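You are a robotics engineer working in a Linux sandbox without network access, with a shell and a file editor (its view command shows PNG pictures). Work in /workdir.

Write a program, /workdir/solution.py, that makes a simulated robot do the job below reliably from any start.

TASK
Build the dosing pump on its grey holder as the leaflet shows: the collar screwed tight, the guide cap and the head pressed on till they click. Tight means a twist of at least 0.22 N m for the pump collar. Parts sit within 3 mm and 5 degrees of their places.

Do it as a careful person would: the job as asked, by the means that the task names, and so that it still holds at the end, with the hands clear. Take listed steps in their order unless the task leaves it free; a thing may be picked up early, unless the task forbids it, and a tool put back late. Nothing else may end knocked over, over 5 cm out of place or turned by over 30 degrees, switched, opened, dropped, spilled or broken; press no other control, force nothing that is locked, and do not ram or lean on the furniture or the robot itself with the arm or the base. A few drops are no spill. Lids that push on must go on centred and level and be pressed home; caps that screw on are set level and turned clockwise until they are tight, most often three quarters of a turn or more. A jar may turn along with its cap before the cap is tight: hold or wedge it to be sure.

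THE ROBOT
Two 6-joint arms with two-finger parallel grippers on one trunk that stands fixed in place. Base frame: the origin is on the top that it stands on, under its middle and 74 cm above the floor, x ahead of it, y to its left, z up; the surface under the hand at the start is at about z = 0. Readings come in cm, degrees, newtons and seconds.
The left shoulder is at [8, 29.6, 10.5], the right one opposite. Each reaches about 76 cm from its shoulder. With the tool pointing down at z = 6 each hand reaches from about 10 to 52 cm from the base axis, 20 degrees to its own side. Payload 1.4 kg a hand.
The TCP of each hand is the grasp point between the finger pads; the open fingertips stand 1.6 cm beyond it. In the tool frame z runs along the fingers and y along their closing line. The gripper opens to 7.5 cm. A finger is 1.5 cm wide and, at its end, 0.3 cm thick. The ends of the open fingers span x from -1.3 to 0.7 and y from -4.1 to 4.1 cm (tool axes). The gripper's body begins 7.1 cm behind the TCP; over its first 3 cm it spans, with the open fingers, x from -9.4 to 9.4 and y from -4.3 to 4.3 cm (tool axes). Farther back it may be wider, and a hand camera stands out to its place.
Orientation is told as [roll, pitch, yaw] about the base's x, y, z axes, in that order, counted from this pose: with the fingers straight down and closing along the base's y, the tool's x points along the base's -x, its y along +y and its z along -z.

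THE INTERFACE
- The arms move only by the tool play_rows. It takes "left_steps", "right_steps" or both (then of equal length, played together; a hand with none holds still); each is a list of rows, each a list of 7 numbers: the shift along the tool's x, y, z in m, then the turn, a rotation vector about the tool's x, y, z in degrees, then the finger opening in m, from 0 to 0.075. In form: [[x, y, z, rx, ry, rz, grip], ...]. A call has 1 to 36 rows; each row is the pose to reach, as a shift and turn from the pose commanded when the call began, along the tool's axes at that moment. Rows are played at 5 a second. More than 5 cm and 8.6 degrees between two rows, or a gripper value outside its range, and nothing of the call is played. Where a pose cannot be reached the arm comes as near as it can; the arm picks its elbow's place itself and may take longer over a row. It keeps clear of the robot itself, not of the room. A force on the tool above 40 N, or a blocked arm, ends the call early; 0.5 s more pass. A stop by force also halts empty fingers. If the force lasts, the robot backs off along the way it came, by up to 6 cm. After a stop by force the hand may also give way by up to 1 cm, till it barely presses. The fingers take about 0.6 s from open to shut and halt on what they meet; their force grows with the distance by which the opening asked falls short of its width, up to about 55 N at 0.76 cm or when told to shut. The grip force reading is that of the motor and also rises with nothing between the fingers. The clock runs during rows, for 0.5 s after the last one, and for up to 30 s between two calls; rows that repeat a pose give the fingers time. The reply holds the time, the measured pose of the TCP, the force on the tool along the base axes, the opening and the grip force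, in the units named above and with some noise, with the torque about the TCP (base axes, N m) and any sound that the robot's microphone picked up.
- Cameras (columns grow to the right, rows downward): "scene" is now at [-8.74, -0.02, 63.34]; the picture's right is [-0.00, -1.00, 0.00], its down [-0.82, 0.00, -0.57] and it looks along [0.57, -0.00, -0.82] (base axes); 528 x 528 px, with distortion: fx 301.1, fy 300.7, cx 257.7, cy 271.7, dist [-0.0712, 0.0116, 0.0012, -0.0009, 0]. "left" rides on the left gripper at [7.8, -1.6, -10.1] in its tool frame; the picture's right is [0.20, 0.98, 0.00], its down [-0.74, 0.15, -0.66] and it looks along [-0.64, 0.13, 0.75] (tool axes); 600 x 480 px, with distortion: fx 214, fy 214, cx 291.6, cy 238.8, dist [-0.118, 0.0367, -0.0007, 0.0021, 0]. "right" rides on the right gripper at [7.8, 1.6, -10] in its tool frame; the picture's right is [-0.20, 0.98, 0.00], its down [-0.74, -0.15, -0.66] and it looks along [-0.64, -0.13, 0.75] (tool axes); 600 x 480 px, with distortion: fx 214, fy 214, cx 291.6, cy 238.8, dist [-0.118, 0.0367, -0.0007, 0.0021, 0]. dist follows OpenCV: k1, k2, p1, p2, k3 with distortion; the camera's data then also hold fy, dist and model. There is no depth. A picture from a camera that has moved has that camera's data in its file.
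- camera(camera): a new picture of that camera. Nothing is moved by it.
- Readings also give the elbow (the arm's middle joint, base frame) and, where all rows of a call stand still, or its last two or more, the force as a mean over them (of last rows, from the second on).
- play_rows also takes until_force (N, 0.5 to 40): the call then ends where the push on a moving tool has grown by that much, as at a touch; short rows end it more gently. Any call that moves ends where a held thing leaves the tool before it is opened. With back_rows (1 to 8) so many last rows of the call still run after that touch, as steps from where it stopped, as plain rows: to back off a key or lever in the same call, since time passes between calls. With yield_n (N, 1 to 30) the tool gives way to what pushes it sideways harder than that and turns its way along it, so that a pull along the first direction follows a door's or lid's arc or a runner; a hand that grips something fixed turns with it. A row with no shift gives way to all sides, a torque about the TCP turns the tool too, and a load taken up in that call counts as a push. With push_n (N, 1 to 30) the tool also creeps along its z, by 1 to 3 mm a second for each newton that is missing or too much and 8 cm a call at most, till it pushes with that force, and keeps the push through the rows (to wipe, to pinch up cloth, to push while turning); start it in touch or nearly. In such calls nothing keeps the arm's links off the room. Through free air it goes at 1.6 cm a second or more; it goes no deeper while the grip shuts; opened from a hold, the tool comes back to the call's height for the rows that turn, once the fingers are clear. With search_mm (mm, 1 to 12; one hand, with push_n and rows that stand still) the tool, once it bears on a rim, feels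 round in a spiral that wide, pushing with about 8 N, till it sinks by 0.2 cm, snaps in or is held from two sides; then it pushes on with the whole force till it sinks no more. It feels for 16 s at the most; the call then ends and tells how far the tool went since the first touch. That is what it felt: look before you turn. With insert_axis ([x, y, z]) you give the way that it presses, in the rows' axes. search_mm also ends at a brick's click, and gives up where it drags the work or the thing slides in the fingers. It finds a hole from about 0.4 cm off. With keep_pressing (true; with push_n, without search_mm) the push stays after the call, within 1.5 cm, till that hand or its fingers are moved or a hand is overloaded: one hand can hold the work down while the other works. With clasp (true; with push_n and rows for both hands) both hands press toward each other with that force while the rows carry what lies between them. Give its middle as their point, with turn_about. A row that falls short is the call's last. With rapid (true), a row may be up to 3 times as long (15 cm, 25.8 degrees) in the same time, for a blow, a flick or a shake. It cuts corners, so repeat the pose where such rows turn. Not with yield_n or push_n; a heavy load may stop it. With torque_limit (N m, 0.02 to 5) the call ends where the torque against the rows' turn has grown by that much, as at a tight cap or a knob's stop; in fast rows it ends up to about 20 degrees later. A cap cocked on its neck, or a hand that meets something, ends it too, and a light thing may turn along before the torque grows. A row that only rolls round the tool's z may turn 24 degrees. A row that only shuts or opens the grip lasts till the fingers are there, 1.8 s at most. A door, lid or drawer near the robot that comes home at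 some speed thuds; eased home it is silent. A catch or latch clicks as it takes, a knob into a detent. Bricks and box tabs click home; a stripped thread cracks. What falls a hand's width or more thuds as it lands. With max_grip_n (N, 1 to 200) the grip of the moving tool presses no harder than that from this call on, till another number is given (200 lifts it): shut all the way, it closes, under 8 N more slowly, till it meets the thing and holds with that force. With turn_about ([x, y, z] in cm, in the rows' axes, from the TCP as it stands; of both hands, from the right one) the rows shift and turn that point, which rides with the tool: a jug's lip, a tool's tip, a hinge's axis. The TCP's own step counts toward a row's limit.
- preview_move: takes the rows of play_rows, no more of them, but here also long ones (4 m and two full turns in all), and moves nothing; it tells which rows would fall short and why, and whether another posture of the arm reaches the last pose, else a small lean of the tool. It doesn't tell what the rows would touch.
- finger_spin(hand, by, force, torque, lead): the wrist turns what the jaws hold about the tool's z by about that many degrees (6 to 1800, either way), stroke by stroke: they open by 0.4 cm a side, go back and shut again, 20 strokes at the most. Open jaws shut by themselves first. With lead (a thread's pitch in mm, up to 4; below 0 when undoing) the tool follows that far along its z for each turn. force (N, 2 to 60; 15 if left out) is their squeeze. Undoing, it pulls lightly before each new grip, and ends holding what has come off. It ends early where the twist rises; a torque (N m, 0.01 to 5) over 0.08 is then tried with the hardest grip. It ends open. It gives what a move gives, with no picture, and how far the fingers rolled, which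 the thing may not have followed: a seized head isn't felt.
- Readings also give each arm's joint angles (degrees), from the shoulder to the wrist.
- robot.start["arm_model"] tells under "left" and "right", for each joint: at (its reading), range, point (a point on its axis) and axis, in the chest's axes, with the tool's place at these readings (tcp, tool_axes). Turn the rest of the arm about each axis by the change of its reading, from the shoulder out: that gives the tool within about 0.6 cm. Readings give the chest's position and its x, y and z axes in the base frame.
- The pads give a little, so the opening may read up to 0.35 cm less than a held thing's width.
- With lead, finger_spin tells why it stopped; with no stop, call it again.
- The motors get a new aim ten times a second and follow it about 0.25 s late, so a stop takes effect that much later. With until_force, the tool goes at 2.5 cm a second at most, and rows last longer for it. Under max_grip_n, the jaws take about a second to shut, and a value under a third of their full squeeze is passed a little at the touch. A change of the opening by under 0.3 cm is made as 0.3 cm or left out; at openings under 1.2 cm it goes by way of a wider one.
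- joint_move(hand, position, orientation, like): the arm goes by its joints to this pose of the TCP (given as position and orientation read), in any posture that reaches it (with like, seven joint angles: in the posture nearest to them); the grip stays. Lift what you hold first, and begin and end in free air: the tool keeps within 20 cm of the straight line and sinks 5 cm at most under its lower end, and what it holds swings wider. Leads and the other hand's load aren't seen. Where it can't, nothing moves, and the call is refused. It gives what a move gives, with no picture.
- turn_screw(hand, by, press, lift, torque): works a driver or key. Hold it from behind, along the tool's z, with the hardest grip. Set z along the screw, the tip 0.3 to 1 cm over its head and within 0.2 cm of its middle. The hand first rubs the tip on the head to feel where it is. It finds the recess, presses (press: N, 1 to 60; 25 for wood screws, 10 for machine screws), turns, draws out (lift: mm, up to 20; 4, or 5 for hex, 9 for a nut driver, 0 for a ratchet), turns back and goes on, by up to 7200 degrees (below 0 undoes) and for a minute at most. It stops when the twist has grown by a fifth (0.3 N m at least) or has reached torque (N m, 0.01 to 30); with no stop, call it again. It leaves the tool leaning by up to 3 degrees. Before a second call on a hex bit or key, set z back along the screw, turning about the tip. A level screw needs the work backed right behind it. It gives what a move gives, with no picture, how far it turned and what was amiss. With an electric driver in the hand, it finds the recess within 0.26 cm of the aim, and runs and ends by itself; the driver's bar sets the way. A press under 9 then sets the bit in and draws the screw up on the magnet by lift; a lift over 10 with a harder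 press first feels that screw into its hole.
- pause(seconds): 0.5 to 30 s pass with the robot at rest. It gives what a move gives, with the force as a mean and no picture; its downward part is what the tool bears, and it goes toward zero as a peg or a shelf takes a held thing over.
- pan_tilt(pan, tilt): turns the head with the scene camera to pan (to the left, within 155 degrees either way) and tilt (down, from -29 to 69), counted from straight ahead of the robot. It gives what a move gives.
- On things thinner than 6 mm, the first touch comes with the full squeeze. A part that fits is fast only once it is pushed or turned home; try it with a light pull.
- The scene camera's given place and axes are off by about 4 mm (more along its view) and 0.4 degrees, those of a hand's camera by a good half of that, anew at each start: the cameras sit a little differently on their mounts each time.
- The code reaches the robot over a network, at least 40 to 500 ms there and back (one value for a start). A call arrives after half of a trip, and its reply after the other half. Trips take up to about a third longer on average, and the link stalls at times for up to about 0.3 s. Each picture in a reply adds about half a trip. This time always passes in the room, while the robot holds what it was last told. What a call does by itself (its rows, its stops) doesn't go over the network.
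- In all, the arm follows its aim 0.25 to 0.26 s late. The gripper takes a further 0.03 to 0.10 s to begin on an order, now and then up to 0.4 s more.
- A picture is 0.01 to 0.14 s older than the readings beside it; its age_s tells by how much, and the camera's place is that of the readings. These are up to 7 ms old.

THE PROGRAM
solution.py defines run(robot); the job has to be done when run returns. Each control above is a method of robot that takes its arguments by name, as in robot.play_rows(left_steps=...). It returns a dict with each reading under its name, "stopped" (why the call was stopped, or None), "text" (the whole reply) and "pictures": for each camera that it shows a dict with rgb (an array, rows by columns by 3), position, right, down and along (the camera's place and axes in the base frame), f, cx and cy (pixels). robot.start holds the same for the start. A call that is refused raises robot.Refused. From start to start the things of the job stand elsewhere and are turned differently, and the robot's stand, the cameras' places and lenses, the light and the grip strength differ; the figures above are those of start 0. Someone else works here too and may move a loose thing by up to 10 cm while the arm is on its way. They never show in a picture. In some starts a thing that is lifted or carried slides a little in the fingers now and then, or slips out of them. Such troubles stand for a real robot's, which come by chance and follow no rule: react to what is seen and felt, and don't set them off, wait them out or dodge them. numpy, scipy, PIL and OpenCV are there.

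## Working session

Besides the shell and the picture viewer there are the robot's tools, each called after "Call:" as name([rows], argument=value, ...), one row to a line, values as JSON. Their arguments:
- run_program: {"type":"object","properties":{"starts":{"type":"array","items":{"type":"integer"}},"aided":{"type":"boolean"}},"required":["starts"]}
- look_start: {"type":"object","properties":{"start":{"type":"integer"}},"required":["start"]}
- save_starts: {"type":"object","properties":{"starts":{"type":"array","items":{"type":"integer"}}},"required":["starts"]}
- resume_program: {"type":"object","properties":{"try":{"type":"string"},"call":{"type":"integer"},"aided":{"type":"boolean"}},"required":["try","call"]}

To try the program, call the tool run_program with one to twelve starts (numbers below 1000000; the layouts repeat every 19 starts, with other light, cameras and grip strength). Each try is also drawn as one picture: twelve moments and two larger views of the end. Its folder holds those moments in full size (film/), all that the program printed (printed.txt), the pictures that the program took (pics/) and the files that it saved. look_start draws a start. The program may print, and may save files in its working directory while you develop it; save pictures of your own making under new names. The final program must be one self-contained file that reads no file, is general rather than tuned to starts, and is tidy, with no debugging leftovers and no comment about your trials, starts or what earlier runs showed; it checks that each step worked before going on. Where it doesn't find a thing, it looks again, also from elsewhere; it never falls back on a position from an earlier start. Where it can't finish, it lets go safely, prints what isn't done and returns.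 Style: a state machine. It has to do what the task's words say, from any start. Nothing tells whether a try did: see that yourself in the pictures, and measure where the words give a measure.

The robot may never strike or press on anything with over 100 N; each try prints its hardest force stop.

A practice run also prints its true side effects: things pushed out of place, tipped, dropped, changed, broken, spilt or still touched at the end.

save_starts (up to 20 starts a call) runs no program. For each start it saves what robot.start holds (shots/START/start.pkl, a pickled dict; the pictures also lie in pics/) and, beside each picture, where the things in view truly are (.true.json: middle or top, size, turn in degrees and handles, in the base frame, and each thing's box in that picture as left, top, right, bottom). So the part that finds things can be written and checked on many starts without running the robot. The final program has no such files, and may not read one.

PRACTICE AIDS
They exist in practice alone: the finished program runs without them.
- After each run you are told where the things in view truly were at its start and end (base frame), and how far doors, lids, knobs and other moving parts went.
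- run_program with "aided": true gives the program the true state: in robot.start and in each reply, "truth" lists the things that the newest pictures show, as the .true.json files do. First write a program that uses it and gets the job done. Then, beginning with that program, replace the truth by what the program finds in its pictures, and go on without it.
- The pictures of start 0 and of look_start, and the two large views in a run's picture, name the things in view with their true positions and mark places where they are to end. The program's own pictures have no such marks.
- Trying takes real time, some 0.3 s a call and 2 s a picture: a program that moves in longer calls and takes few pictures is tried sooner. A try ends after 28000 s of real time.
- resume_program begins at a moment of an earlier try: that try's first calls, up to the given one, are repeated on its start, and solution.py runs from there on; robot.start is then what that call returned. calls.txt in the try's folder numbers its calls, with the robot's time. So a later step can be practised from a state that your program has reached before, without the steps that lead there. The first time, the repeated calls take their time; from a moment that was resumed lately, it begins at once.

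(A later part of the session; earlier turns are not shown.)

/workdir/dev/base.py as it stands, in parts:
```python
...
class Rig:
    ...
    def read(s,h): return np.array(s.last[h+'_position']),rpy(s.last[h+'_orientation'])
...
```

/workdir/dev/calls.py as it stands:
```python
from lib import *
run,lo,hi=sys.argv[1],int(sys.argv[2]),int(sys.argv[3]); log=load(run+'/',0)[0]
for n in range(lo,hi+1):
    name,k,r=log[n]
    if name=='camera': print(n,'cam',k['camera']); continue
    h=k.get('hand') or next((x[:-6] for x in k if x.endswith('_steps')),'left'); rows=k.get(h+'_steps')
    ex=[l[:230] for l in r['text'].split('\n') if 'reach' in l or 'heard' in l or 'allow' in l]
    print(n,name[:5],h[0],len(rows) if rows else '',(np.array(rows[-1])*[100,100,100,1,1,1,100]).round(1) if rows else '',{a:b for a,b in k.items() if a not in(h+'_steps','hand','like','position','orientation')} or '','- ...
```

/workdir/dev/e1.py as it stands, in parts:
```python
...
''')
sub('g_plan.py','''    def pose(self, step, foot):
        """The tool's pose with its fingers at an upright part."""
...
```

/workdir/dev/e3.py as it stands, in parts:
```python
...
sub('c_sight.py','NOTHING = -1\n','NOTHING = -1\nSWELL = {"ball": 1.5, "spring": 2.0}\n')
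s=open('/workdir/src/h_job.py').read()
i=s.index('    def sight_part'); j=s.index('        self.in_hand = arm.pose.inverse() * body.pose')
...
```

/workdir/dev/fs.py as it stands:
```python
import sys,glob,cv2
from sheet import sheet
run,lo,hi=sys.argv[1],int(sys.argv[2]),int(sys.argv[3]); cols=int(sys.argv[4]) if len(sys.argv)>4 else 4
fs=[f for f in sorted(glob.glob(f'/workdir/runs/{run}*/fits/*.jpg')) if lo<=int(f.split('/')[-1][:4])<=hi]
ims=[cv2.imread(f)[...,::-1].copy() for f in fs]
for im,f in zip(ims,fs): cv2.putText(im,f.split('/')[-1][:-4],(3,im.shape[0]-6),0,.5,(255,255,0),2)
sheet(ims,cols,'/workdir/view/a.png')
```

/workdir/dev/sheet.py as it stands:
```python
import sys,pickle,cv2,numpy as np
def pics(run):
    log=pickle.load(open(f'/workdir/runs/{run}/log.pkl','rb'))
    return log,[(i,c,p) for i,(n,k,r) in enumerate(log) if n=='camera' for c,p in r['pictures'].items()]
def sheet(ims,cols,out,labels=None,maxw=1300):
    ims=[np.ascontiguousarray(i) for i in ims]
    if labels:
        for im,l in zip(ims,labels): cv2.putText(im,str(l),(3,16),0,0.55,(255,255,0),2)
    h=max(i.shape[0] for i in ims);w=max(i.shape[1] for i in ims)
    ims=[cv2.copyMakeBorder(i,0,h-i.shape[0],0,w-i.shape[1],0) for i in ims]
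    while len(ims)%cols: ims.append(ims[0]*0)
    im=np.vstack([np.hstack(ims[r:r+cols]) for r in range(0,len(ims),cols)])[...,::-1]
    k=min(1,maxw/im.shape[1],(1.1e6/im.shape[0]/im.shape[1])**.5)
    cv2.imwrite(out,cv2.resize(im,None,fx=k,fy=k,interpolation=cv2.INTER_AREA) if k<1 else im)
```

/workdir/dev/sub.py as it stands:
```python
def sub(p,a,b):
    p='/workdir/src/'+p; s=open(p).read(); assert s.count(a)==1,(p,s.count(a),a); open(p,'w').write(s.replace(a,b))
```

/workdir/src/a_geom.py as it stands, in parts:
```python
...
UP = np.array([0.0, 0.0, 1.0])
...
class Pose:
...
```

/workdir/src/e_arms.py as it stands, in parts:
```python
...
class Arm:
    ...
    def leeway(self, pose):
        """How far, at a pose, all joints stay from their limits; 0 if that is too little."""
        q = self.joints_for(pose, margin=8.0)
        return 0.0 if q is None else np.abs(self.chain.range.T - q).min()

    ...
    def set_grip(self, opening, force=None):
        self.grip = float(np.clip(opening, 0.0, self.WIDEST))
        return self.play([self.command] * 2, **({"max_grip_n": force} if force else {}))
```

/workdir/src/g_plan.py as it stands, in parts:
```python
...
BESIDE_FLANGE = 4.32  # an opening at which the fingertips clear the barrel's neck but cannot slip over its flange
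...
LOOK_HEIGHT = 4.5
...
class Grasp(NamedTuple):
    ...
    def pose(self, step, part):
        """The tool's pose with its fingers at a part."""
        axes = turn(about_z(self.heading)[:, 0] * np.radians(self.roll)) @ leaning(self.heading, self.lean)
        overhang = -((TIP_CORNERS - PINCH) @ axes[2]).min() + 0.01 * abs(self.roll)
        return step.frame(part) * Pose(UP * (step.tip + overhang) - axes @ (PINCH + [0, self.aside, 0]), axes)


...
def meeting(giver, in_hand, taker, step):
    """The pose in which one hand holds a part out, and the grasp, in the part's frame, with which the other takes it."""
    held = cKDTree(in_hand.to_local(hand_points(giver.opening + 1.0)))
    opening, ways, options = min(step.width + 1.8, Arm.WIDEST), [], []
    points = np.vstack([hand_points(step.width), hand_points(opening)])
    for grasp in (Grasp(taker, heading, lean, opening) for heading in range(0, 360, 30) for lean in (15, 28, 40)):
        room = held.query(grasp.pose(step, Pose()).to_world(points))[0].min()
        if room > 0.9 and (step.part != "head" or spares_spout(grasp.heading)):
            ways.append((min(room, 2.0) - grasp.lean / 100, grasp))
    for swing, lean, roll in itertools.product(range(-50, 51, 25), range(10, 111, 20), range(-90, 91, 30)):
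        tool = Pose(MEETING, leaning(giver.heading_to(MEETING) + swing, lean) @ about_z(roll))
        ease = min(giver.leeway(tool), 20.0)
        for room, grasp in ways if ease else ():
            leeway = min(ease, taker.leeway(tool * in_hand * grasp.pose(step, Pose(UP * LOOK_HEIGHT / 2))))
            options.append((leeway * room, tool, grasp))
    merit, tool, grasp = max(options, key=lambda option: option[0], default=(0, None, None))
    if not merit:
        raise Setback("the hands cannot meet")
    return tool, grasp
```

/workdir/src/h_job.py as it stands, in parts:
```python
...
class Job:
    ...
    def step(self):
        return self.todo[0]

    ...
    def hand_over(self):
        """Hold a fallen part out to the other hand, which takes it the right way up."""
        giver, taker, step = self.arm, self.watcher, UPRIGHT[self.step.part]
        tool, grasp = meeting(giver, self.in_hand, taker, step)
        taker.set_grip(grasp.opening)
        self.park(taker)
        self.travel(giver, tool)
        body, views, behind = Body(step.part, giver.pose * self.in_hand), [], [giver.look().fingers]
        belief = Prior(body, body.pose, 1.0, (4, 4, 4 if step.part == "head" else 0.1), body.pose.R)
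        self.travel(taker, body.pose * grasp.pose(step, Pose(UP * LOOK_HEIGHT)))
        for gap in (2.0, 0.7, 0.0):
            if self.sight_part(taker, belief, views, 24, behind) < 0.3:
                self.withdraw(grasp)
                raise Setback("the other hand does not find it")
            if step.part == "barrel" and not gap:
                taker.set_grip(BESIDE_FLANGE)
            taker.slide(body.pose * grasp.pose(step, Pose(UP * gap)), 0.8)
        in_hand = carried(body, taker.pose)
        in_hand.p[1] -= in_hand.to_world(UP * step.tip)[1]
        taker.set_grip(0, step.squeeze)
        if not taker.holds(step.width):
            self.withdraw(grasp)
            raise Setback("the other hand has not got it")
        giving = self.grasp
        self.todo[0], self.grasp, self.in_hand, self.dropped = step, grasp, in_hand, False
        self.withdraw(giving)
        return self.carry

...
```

Call:
resume_program(try="036_start66", call=181, aided=true)

```text
start 66: the program ran to its end; ended at 1158 s after 236 calls; force stops 0; side effects: none; picture: runs/039_start66/film.png
truly, at the start (base frame, cm): gasket middle [38.7, 12.5, 1.9], turned -90.0 degrees; pump barrel middle [21.6, 13.2, 4.2], turned -176.0 degrees; valve ball middle [44.1, -5.4, 0.8], turned 142.0 degrees; ball cage middle [43.0, 4.5, 0.9], turned -42.0 degrees; pump spring middle [40.3, -29.9, 1.5], turned -4.0 degrees; piston middle [40.3, -22.3, 3.8], turned -175.0 degrees; pump collar middle [24.1, -16.9, 1.1], turned -51.0 degrees; guide cap middle [21.4, -2.4, 1.0], turned -19.0 degrees; pump head middle [37.9, -6.7, 1.5], turned 66.0 degrees; green screw cap middle [30.5, 36.0, 1.8], turned -90.0 degrees; blue dish soap bottle middle [41.0, 35.0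, 6.9], turned -83.0 degrees; blue nozzle middle [27.5, 42.0, 0.9], turned -90.0 degrees; yellow nozzle middle [28.5, 48.0, 0.9], turned -90.0 degrees; green dust cover middle [27.5, 55.0, 1.3], turned -90.0 degrees; leaflet middle [62.7, 5.8, 13.3], turned -89.0 degrees; leaflet middle [61.9, 59.0, 13.3], turned -90.0 degrees
truly, at the end (base frame, cm): gasket middle [39.1, 11.7, 1.9], turned -92.0 degrees; pump barrel middle [42.3, 30.2, 2.2], turned 92.0 degrees; valve ball middle [52.4, 0.9, 0.8], turned 66.0 degrees; ball cage middle [43.9, 4.7, 0.9], turned -41.0 degrees; pump spring middle [40.5, -29.8, 1.5], turned -5.0 degrees; piston middle [49.5, 2.7, 1.2], turned -177.0 degrees; pump collar middle [20.4, -15.5, 1.1], turned -107.0 degrees; guide cap middle [32.7, -0.3, 8.2], turned -100.0 degrees; pump head middle [33.8, -6.1, 2.1], turned 30.0 degrees; green screw cap middle [30.5, 36.0, 1.8], turned -90.0 degrees; blue nozzle middle [27.5, 42.0, 0.9], turned -90.0 degrees; blue dish soap bottle middle [41.5, 34.8, 6.9], turned -89.0 degrees; yellow nozzle middle [28.5, 48.0, 0.9], turned -90.0 degrees
head: no grasp reaches it
head: it is not where it was seen
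head: it is not where it was seen
head: the left hand cannot reach [30.  8. 28.]
Not done: head, gasket, barrel, ball, cage, spring, piston, collar, cap
barrel: the left arm was stopped: stopped in row 21 (left hand): the held thing left the tool; the commanded pose is now the measured one
barrel: no grasp reaches it
barrel: no grasp reaches it
barrel: no grasp reaches it
Not done: barrel, gasket, ball, cage, spring, piston, collar, cap, head
END
recover_barrel
```

```bash
cd /workdir; grep -v 'slide err' runs/039_start66/out.txt | cut -c1-160 | head -90
```

```text
== 181 t=373.9 cpu=0/103 find_head
  scan 1 gask(38,12) cage(44,5) spri(40,-30)
== 182 t=373.9 cpu=4/139 look_around_head
  scan 9 gask(38,12) cage(44,5) spri(40,-30) coll(20,-16) head(32,-8) ball(49,-1) pist(49,5) barr(29,-4)
== 201 t=416.1 cpu=61/252 inspect_head
  stance [31.37 -7.44  1.06] t7 y-145 true [33.8, -5.7, 2.2] tilt 169 z [-0.1, 4.5] yaw 45.0
== 203 t=449.9 cpu=64/252 approach_head
head: no grasp reaches it
== 203 t=449.9 cpu=64/252 recover_head
== 203 t=449.9 cpu=64/252 find_head
  scan 1 gask(38,12) cage(44,5) spri(40,-30) coll(20,-16) ball(49,-1) pist(49,5) barr(29,-4)
== 205 t=457.0 cpu=67/252 look_around_head
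  scan 9 gask(38,12) cage(44,5) spri(40,-30) coll(20,-16) ball(49,-0) pist(49,5) barr(24,34) head(40,34)
== 224 t=496.7 cpu=122/289 inspect_head
head: it is not where it was seen
== 226 t=529.6 cpu=125/289 recover_head
== 226 t=529.6 cpu=125/289 find_head
  scan 1 gask(38,12) cage(44,5) spri(40,-30) coll(20,-16) ball(49,-0) pist(49,5) barr(24,34)
== 228 t=535.7 cpu=128/289 look_around_head
  scan 9 gask(38,12) cage(44,5) spri(40,-30) coll(20,-16) ball(49,-1) pist(49,4) barr(30,16) head(41,34)
== 247 t=575.0 cpu=175/341 inspect_head
head: it is not where it was seen
== 249 t=608.2 cpu=177/341 recover_head
== 249 t=608.2 cpu=177/341 find_head
  scan 1 gask(38,12) cage(44,5) spri(40,-30) coll(20,-16) ball(49,-1) pist(49,4) barr(30,16)
== 251 t=614.1 cpu=180/341 look_around_head
  scan 9 gask(38,12) cage(44,5) spri(40,-30) coll(20,-16) ball(49,-1) pist(49,4) barr(29,-5) head(32,-9)
== 270 t=654.5 cpu=237/383 inspect_head
  stance [31.61 -7.25  1.35] t169 y33 true [33.8, -5.7, 2.2] tilt 169 z [-0.1, 4.5] yaw 45.0
== 272 t=688.2 cpu=239/383 approach_head
  grasp right [131.62  37.     4.88   0.     0.  ] radial 40
== 273 t=698.3 cpu=241/383 pick_head
  part [31.31 -7.66  3.07] t168 sup 0.57 toolerr [0.48 0.11 4.12] true [33.8, -5.7, 2.2] tilt 169 z [-0.1, 4.5] yaw 45.0
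  part [31.35 -7.6   3.05] t167 sup 0.50 toolerr [0.02 0.03 1.89] true [33.8, -5.7, 2.2] tilt 169 z [-0.1, 4.5] yaw 45.0
  part [31.35 -7.56  3.03] t167 sup 0.45 toolerr [0.1  0.13 0.7 ] true [33.8, -5.7, 2.2] tilt 169 z [-0.1, 4.5] yaw 45.0
  part [31.37 -7.62  3.07] t167 sup 0.36 toolerr [0.01 0.08 0.03] true [33.9, -5.7, 2.2] tilt 169 z [-0.1, 4.5] yaw 45.0
  grip (0, 40) 2.79 34.9
== 282 t=713.2 cpu=243/383 carry_head
== 282 t=713.2 cpu=243/383 hand_over_head
  grip (5.76,) 5.68 0.2
head: the left hand cannot reach [30.  8. 28.]
== 286 t=733.3 cpu=250/383 recover_head
Not done: head, gasket, barrel, ball, cage, spring, piston, collar, cap
  grip (4.880000000000001,) 4.91 0.2
     anchor right
== 293 t=762.2 cpu=251/383 find_barrel
  scan 1 gask(38,12) cage(44,5) spri(40,-30) coll(20,-16) ball(49,-1) pist(49,4) head(31,-8)
== 294 t=762.2 cpu=254/383 look_around_barrel
  scan 9 gask(38,12) cage(44,5) spri(40,-30) coll(20,-16) ball(49,-1) pist(49,5) head(41,33) barr(32,-19)
== 313 t=802.6 cpu=388/446 inspect_barrel
  stance [ 32.49 -14.93   1.99] t84 y99 true [33.2, -14.9, 2.2] tilt 84 z [-1.6, 5.9]
== 315 t=835.9 cpu=389/446 approach_barrel
  grasp right [98.59 22.    5.76  0.    0.  ] radial 27
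== 316 t=842.1 cpu=389/446 pick_barrel
  part [ 33.17 -19.05   1.59] t84 sup 0.82 toolerr [ 0.17 -0.15  4.6 ] true [33.2, -14.9, 2.2] tilt 84 z [-1.6, 5.9]
  part [ 33.19 -19.09   1.66] t84 sup 0.80 toolerr [ 0.13 -0.08  1.98] true [33.2, -14.9, 2.2] tilt 84 z [-1.6, 5.9]
  part [ 33.19 -19.11   1.66] t84 sup 0.88 toolerr [-0.02 -0.03  0.81] true [33.2, -14.9, 2.2] tilt 84 z [-1.6, 5.9]
  part [ 33.2  -19.12   1.7 ] t84 sup 0.90 toolerr [ 0.04  0.   -0.09] true [33.2, -14.9, 2.2] tilt 84 z [-1.6, 5.9]
  grip (0, 25) 3.48 21.6
== 325 t=857.0 cpu=391/446 carry_barrel
== 325 t=857.0 cpu=391/446 hand_over_barrel
  grip (5.32,) 5.38 0.1
  part [30.42 -2.95 26.49] t80 sup 0.51 toolerr [-0.87  0.3  -0.24] true [31.2, 1.5, 27.3] tilt 80 z [23.6, 31.0]
     anchor left
  part [30.41 -2.96 26.39] t79 sup 0.44 toolerr [-0.88  0.32 -0.14] true [31.1, 1.5, 27.4] tilt 80 z [23.7, 31.1]
     anchor left
  part [30.34 -2.88 26.41] t79 sup 0.49 toolerr [-0.84  0.25 -0.14] true [31.1, 1.5, 27.4] tilt 79 z [23.7, 31.2]
  grip (4.32,) 4.33 0.1
  grip (0, 25) 3.48 23.0
  grip (5.76,) 5.79 0.1
== 342 t=904.0 cpu=406/446 carry_barrel
   [343 play_rows] stopped in row 21 (left hand): the held thing left the tool; the commanded pose is now the measured one ['stopped in row 21 (left hand): the 
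     anchor left
barrel: the left arm was stopped: stopped in row 21 (left hand): the held thing left the tool; the commanded pose is now the measured one
== 344 t=910.9 cpu=406/446 recover_barrel
  grip (5.32,) 5.34 0.1
== 346 t=914.7 cpu=406/446 find_barrel
  scan 1 gask(38,12) cage(44,5) spri(40,-30) coll(20,-16) ball(49,-1) pist(49,5) head(30,-8)
== 348 t=917.4 cpu=409/446 look_around_barrel
     anchor right
  scan 9 gask(38,12) cage(44,5) spri(40,-30) coll(20,-16) ball(49,-1) pist(49,5) head(30,-8) barr(47,30)
== 368 t=958.3 cpu=513/492 inspect_barrel
  stance [41.88 30.68  1.56] t85 y-0 true [42.3, 30.2, 2.2] tilt 84 z [-1.4, 5.8]
== 370 t=992.6 cpu=515/492 approach_barrel
barrel: no grasp reaches it
== 370 t=992.6 cpu=515/492 recover_barrel
== 370 t=992.6 cpu=515/492 find_barrel
  scan 1 gask(38,12) cage(44,5) spri(40,-30) coll(20,-16) ball(49,-1) pist(49,5) head(30,-8)
== 372 t=999.4 cpu=518/492 look_around_barrel
  scan 9 gask(38,12) cage(43,5) spri(40,-30) coll(20,-16) ball(49,-1) pist(49,4) head(30,-8) barr(47,30)
```

```bash
cd /workdir/dev; grep -A16 'hand_over_barrel' ../runs/039_start66/out.txt | cut -c1-150; python calls.py 039_start66 328 344 | cut -c1-200; python fs.py 039_start66 336 340 1
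```

```text
== 325 t=857.0 cpu=391/446 hand_over_barrel
  grip (5.32,) 5.38 0.1
  part [30.42 -2.95 26.49] t80 sup 0.51 toolerr [-0.87  0.3  -0.24] true [31.2, 1.5, 27.3] tilt 80 z [23.6, 31.0]
     anchor left
     slide err [ 0.01 -0.06  0.  ]
  part [30.41 -2.96 26.39] t79 sup 0.44 toolerr [-0.88  0.32 -0.14] true [31.1, 1.5, 27.4] tilt 80 z [23.7, 31.1]
     anchor left
     slide err [-0.06  0.01 -0.07]
  part [30.34 -2.88 26.41] t79 sup 0.49 toolerr [-0.84  0.25 -0.14] true [31.1, 1.5, 27.4] tilt 79 z [23.7, 31.2]
  grip (4.32,) 4.33 0.1
     slide err [-0.05  0.03  0.09]
  grip (0, 25) 3.48 23.0
  grip (5.76,) 5.79 0.1
     slide err [-0.03  0.11 -0.02]
== 342 t=904.0 cpu=406/446 carry_barrel
   [343 play_rows] stopped in row 21 (left hand): the held thing left the tool; the commanded pose is now the measured one ['stopped in row 21 (left h
     anchor leftTraceback (most recent call last):
  File "/workdir/dev/calls.py", line 2, in <module>
    run,lo,hi=sys.argv[1],int(sys.argv[2]),int(sys.argv[3]); log=load(run+'/',0)[0]
                                                                 ~~~~^^^^^^^^^^^
  File "/workdir/dev/lib.py", line 73, in load
    job=pickle.load(open(f'{d}/ck/{ck if ck is not None else cks[-1]}.pkl','rb'))[0]
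                    ~~~~^^^^^^^^^^^^^^^^^^^^^^^^^^^^^^^^^^^^^^^^^^^^^^^^^^^^^^^^
FileNotFoundError: [Errno 2] No such file or directory: '/workdir/runs/039_start66//ck/0.pkl'
```

View /workdir/view/a.png

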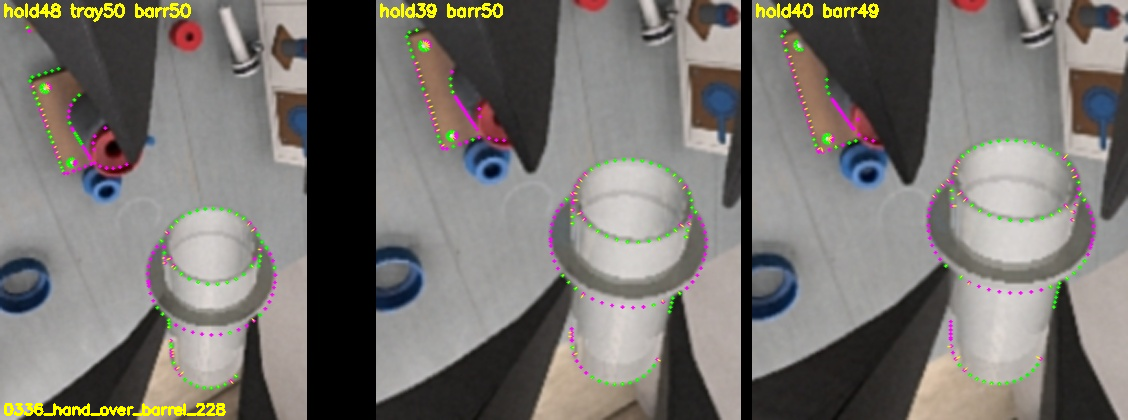

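```bash
cd /workdir/dev; cat > /tmp/x.py <<'E'
from sub import sub
sub('h_job.py','''            if step.part == "barrel" and not gap:
                taker.set_grip(BESIDE_FLANGE)
''','''            if step.part == "barrel" and not gap:
                taker.set_grip(BESIDE_FLANGE)
                gap = -0.35  # till the fingertips bear on the flange
''')
sub('g_plan.py','''            leeway = min(ease, taker.leeway(tool * in_hand * grasp.pose(step, Pose(UP * LOOK_HEIGHT / 2))))
            options.append((leeway * room, tool, grasp))
''','''            leeways = (taker.leeway(tool * in_hand * grasp.pose(step, Pose(UP * gap))) for gap in (0, LOOK_HEIGHT))
            if leeway := next(leeways):
                options.append((min(ease, leeway, *leeways) * room, tool, grasp))
''')
E
PYTHONPATH=. python /tmp/x.py; cat t42.py; cat ../src/a_geom.py; cat build.py
```

```text
from lib import *
import time
job=ck('036_start66',181)
for name,step in FALLEN.items():
  for yaw in (0,100,200) if step.tilt<180 else (0,):
    body=Body(name,(Pose(R=about_z(yaw))*stances(name,step.tilt)[0]).shifted([30,-18 if yaw!=100 else 18,0]))
    t=time.time(); g=next(grasps(job.arms,step,body,job.bench._surroundings(),[])); tool=g.pose(step,body.pose); ih=carried(body,tool)
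    job.link.reading[g.arm.hand+'_opening']=step.width
    taker=[a for a in job.arms if a is not g.arm][0]
    held=cKDTree(ih.to_local(hand_points(step.width+1))); U=UPRIGHT[name]; op=min(U.width+1.8,7.5); pts=np.vstack([hand_points(U.width),hand_points(op)])
    if step.tilt<180: print('   ',np.array([held.query(Grasp(taker,h,12,op).pose(U,Pose()).to_world(pts))[0].min() for h in range(0,360,30)]).round(1))
    try: tool,g2=meeting(g.arm,ih,taker,UPRIGHT[name])
    except Setback as e: print(name,yaw,e); continue
    part=tool*ih; qa=g.arm.joints_for(tool); tb=part*g2.pose(UPRIGHT[name],Pose()); qb=taker.joints_for(tb)
    print(name,yaw,g.arm.hand,np.array(g[1:4]).round(),'axis',part.R[:,2],'qa',qa.round(),'qb',qb.round(),g2[1:3],f'room {OtherArm(g.arm,qa).distance(tb.to_world(hand_points(g2.opening))).min():.1f} {OtherArm(g.arm,qa).distance(link_points(taker,qb)).min():.1f} {time.time()-t:.0f}s')
"""Build the dosing pump on its holder with two soft arms, guided by the cameras.

Lengths are in cm and angles in degrees unless a name says otherwise.
"""
import contextlib
import heapq
import itertools
from typing import NamedTuple

import cv2
import numpy as np
from scipy import ndimage
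from scipy.optimize import least_squares
from scipy.spatial import ConvexHull, cKDTree
from scipy.spatial.transform import Rotation

# ---------------------------------------------------------------- geometry

UP = np.array([0.0, 0.0, 1.0])
TOOL_DOWN = np.diag([-1.0, 1.0, -1.0])


def turn(vector):
    """Rotation matrix of a rotation vector in radians."""
    return cv2.Rodrigues(np.asarray(vector, float))[0]


def turn_vector(matrix):
    return Rotation.from_matrix(matrix).as_rotvec()


def about_z(degrees):
    return turn(UP * np.radians(degrees))


def unit(v):
    return v / np.maximum(np.linalg.norm(v, axis=-1, keepdims=True), 1e-12)


def wrap(degrees):
    return (degrees + 180.0) % 360.0 - 180.0


def bearing(v):
    return np.degrees(np.arctan2(v[1], v[0]))


def squared_up(matrix):
    u, _, vt = np.linalg.svd(matrix)
    return u @ vt


def tool_axes(roll, pitch, yaw):
    return Rotation.from_euler("xyz", [roll, pitch, yaw], degrees=True).as_matrix() @ TOOL_DOWN


def leaning(heading, lean):
    """Tool axes with a level closing line and the fingers raised by lean towards heading."""
    return tool_axes(0.0, -lean, heading)


class Pose:
    def __init__(self, p=(0, 0, 0), R=None):
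        self.p = np.array(p, float)
        self.R = np.eye(3) if R is None else np.array(R, float)

    def __mul__(self, other):
        return Pose(self.R @ other.p + self.p, self.R @ other.R)

    def inverse(self):
        return Pose(-self.R.T @ self.p, self.R.T)

    def to_world(self, points):
        return np.asarray(points, float) @ self.R.T + self.p

    def to_local(self, points):
        return (np.asarray(points, float) - self.p) @ self.R

    def shifted(self, shift):
        return Pose(self.p + shift, self.R)

    def stepped(self, step):
        """Shifted by step[:3] and turned about its own origin by step[3:] (world axes, radians)."""
        return Pose(self.p + step[:3], turn(step[3:]) @ self.R)

    def step_to(self, other):
        return np.r_[other.p - self.p, turn_vector(other.R @ self.R.T)]

    @property
    def tilt(self):
        return np.degrees(np.arccos(np.clip(self.R[2, 2], -1, 1)))

    @property
    def yaw(self):
        return bearing(self.R[:, 0])

    @property
    def tipping(self):
        """The shortest turn that takes the vertical onto its z axis."""
        return turn(unit(np.cross(UP, self.R[:, 2])) * np.radians(self.tilt))


# ---------------------------------------------------------------- solids

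ALL_AROUND = unit(np.array([p for p in itertools.product((-1, 0, 1), repeat=3) if any(p)]))


class Lathe:
    """A solid of revolution, given by its outline as (radius, height) pairs."""

    def __init__(self, paint, outline, frame=None):
        self.paint, self.frame = paint, frame or Pose()
        self.a = np.array(outline, float)
        self.b = np.roll(self.a, -1, axis=0)
        rise = self.b[:, 1] - self.a[:, 1]
        self.flat = np.abs(rise) < 1e-9
        self.slope = (self.b[:, 0] - self.a[:, 0]) / np.where(self.flat, 1.0, rise)
        self.base = self.a[:, 0] - self.slope * self.a[:, 1]
        self.real = self.a[:, 0] + self.b[:, 0] > 0
        self.corners = self.edges(np.array([70.0, 50.0, 9.0]), 1.2)[0]

    def cast(self, eye, rays):
        """Distance along each ray to the solid, and the face that it meets."""
        dz = rays[:, 2:3]
        flat_sq = (rays[:, :2] ** 2).sum(1, keepdims=True)
        flat_dot = (rays[:, :2] @ eye[:2])[:, None]
        eye_sq = eye[:2] @ eye[:2]
        lo, hi = np.minimum(self.a, self.b), np.maximum(self.a, self.b)
        with np.errstate(all="ignore"):
            t = (self.a[:, 1] - eye[2]) / dz
            r = np.sqrt(eye_sq + 2 * t * flat_dot + t * t * flat_sq)
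            best = np.where(self.flat & (r >= lo[:, 0]) & (r <= hi[:, 0]) & (t > 0), t, np.inf)
            r_eye = self.base + self.slope * eye[2]
            qa = flat_sq - (self.slope * dz) ** 2
            qb = flat_dot - r_eye * self.slope * dz
            root = np.sqrt(qb * qb - qa * (eye_sq - r_eye ** 2))
            for t in ((-qb - root) / qa, (-qb + root) / qa):
                z = eye[2] + t * dz
                met = self.real & ~self.flat & (z >= lo[:, 1]) & (z <= hi[:, 1]) & (t > 0)
                best = np.where(met, np.minimum(t, best), best)
        return best.min(1), best.argmin(1)

    def edges(self, eye, spacing):
        """Points and tangents of its circles and of its contour as seen from eye."""
        points, tangents = [], []
        for r, z in self.a[self.a[:, 0] > 0]:
            angle = np.linspace(0, 2 * np.pi, max(12, int(2 * np.pi * r / spacing)), endpoint=False)
            c, s = np.cos(angle), np.sin(angle)
            points.append(np.c_[r * c, r * s, 0 * c + z])
            tangents.append(np.c_[-s, c, 0 * c])
        for i in np.flatnonzero(self.real & ~self.flat):
            cosine = (self.base[i] + self.slope[i] * eye[2]) / max(np.hypot(*eye[:2]), 1e-6)
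            count = int(np.linalg.norm(self.b[i] - self.a[i]) / spacing + 0.5)
            if abs(cosine) >= 1 or count == 0:
                continue
            r, z = (self.a[i] + np.outer((np.arange(count) + 0.5) / count, self.b[i] - self.a[i])).T
            for angle in np.arctan2(eye[1], eye[0]) + np.arccos(cosine) * np.array([-1, 1]):
                c, s = np.cos(angle), np.sin(angle)
                points.append(np.c_[r * c, r * s, z])
                tangents.append(np.tile(unit(np.array([self.slope[i] * c, self.slope[i] * s, 1])), (count, 1)))
        return np.vstack(points), np.vstack(tangents)


class Hull:
    """The convex solid around some corners."""

    def __init__(self, paint, corners):
        self.paint, self.frame = paint, Pose()
        self.corners = np.array(corners, float)
        hull = ConvexHull(self.corners)
        self.planes = np.unique(np.round(hull.equations, 9), axis=0)
        self.sides = [(np.intersect1d(hull.simplices[i], hull.simplices[j]), hull.equations[[i, j]])
                      for i, around in enumerate(hull.neighbors) for j in around if i < j]

    def cast(self, eye, rays):
        facing = rays @ self.planes[:, :3].T
        with np.errstate(all="ignore"):
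            t = -(self.planes[:, :3] @ eye + self.planes[:, 3]) / facing
        enter, leave = np.where(facing < 0, t, -np.inf), np.where(facing > 0, t, np.inf).min(1)
        first = enter.max(1)
        return np.where((first < leave) & (first > 0), first, np.inf), enter.argmax(1)

    def edges(self, eye, spacing):
        points, tangents = [np.zeros((0, 3))], [np.zeros((0, 3))]
        for ends, planes in self.sides:
            if np.prod(planes @ np.r_[eye, 1.0]) < 0:
                a, b = self.corners[ends]
                count = int(np.linalg.norm(b - a) / spacing + 0.7)
                points.append(a + np.outer((np.arange(count) + 0.5) / max(count, 1), b - a))
                tangents.append(np.tile(unit(b - a), (count, 1)))
        return np.vstack(points), np.vstack(tangents)


class Ball:
    def __init__(self, paint, radius, height):
        self.paint, self.radius, self.frame = paint, radius, Pose(UP * height)
        self.corners = radius * ALL_AROUND

    def cast(self, eye, rays):
        along = -rays @ eye
        gap = self.radius ** 2 - (eye @ eye - along ** 2)
        t = along - np.sqrt(np.maximum(gap, 0))
        return np.where((gap > 0) & (t > 0), t, np.inf), np.zeros(len(rays), int)

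    def edges(self, eye, spacing):
        """The upper half of its contour: the lower one mirrors the table and cannot be told from it."""
        e = unit(eye)
        u = unit(np.cross(UP, e))
        v = np.cross(e, u)
        share = self.radius / np.linalg.norm(eye)
        angle = np.radians(np.linspace(8, 172, 14))[:, None]
        ring = u * np.cos(angle) + v * np.sin(angle)
        return self.radius * (e * share + ring * np.sqrt(1 - share ** 2)), np.cross(e, ring)


def rod(paint, start, end, radius):
    start, end = np.array(start, float), np.array(end, float)
    length = np.linalg.norm(end - start)
    axes = Rotation.align_vectors([end - start], [UP])[0].as_matrix()
    return Lathe(paint, [(0, 0), (radius, 0), (radius, length), (0, length)], Pose(start, axes))


def ring(paint, inner, outer, low, high):
    return Lathe(paint, [(inner, low), (outer, low), (outer, high), (inner, high)])


def block(paint, low, high):
    return Hull(paint, list(itertools.product(*zip(low, high))))
import glob
open('/workdir/solution.py','w').write(''.join(open(f).read() for f in sorted(glob.glob('/workdir/src/*.py'))))
```

```bash
cd /workdir/dev; cat > /tmp/x.py <<'E'
from sub import sub
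sub('g_plan.py','''            leeways = (taker.leeway(tool * in_hand * grasp.pose(step, Pose(UP * gap))) for gap in (0, LOOK_HEIGHT))
            if leeway := next(leeways):
                options.append((min(ease, leeway, *leeways) * room, tool, grasp))
''','''            poses = (tool * in_hand * grasp.pose(step, Pose(UP * gap)) for gap in (0, LOOK_HEIGHT))
            options.append((min(ease, *map(taker.leeway, poses)) * room, tool, grasp))
''')
E
PYTHONPATH=. python /tmp/x.py
cat > unused.py <<'E'
import ast,glob,collections,re,builtins
src=''.join(open(f).read() for f in sorted(glob.glob('/workdir/src/*.py'))); T=ast.parse(src)
loads=collections.Counter()
for n in ast.walk(T):
    if isinstance(n,ast.Name) and isinstance(n.ctx,ast.Load): loads[n.id]+=1
    if isinstance(n,ast.Attribute) and isinstance(n.ctx,ast.Load): loads[n.attr]+=1
defs=set()
for n in ast.walk(T):
    if isinstance(n,(ast.FunctionDef,ast.ClassDef)): defs.add(n.name)
    if isinstance(n,ast.Name) and isinstance(n.ctx,ast.Store): defs.add(n.id)
    if isinstance(n,ast.Attribute) and isinstance(n.ctx,ast.Store): defs.add(n.attr)
    if isinstance(n,ast.alias): defs.add((n.asname or n.name))
    if isinstance(n,ast.arg): defs.add(n.arg)
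    if isinstance(n,ast.ExceptHandler) and n.name: defs.add(n.name)
print('unused',sorted(d for d in defs if not loads[d] and not d.startswith('__')))
print('undefined',sorted({n.id for n in ast.walk(T) if isinstance(n,ast.Name) and isinstance(n.ctx,ast.Load) and n.id not in defs and not hasattr(builtins,n.id)}))
for f in ast.walk(T):
    if isinstance(f,ast.FunctionDef):
        st={n.id for n in ast.walk(f) if isinstance(n,ast.Name) and isinstance(n.ctx,ast.Store)}|{a.arg for a in ast.walk(f.args) if isinstance(a,ast.arg)}
        ld={n.id for n in ast.walk(f) if isinstance(n,ast.Name) and isinstance(n.ctx,ast.Load)}
        if st-ld-{'_','self'}: print(f.name,st-ld-{'_','self'})
E
python unused.py; cd ..; awk 'length>120{print FILENAME":"FNR": "$0}' src/*.py
```

```text
unused ['_']
undefined []
edges {'spacing'}
close_strangers {'count'}
src/c_sight.py:191:         self.keep((own_a | own_b) & (solid_inside == self.solid) & contour & clear & (self.inner != PAINTS.index("pale")))
src/c_sight.py:251:             score = (self.plausibility(inside, outside) * contrast / (contrast + 0.2) + 2 * self.roughening(view, uv)).mean(0)
src/d_find.py:140:         fitting = paint_match(paint, colour) > 0.7 if paint in ("red", "blue", "wood") else np.ptp(colour, axis=-1) < 0.3
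src/d_find.py:158:         return likeness * ramp(shared / wanted, 0.1, 0.5) * ramp(shown / (template.paint != NOTHING).sum(), 0.15, 0.75) ** 0.5
src/d_find.py:183:         bands = np.round(7 * np.log(np.maximum(np.linalg.norm(away, axis=-1), 5))) * view.shows(view.project(spots + 5 * UP))
src/e_arms.py:28:         self.clicked |= any(line.startswith("heard") and ("snap" in line or "click" in line) for line in reply["text"].splitlines())
src/e_arms.py:107:         return Pose(self.link.reading[f"{self.hand}_position"], tool_axes(*self.link.reading[f"{self.hand}_orientation"]))
src/e_arms.py:115:         return self.chain.solve(self.read_pose, np.array(self.link.reading[f"{self.hand}_joint angles"])[self.chain.used])
src/e_arms.py:215:                 if not reply["stopped"] and min(np.linalg.norm(p - chunk[-1].p) for p in (start.p, self.command.p)) > 2.0:
src/f_bench.py:83:             posts.append(Post(frame.to_world((low + high) / 2), frame.p[2] + high[2], 0, (high - low)[:2] / 2, frame.yaw))
src/f_bench.py:112:         return [post for body in bodies + ([Body("bar", self.tray.pose)] if self.tray else []) for post in posts_of(body)]
src/f_bench.py:149:     rows = max(np.linalg.norm(step[:3]) / 3.0, np.degrees(np.linalg.norm(step[3:])) / 5.5, np.abs(end - start).max() / 7)
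src/f_bench.py:174:         rooms = [np.minimum(each.distance(cloud).min(1), each.distance(links).min(1) - LINK_RADIUS) for each in obstacles]
src/g_plan.py:140:     """The pose in which one hand holds a part out, and the grasp, in the part's frame, with which the other takes it."""
src/h_job.py:134:             shares = [(share * count + 2.5) / (count + 8) for share, count in (support[view, self.held] for view in views)]
src/h_job.py:350:         """Fit a part and its neighbours to one more picture on the way to it. Returns the share of its outline found."""
src/h_job.py:489:         support = fit(views, bodies, [Prior(piston, piston.pose, (0.03, 0.03, 0.25), (3, 3, 1), pivot=UP)], (2, 2), shifts)
src/h_job.py:526:             self.arm.slide(self.grasp._replace(heading=bearing(-self.arm.pose.R[:, 0])).pose(self.step, Pose(self.on_axis(RIM - 0.6))), 0.5)
src/h_job.py:579:         """The part as it fits both hands' pictures best, starting from some heights, and the share of its outline found."""
```

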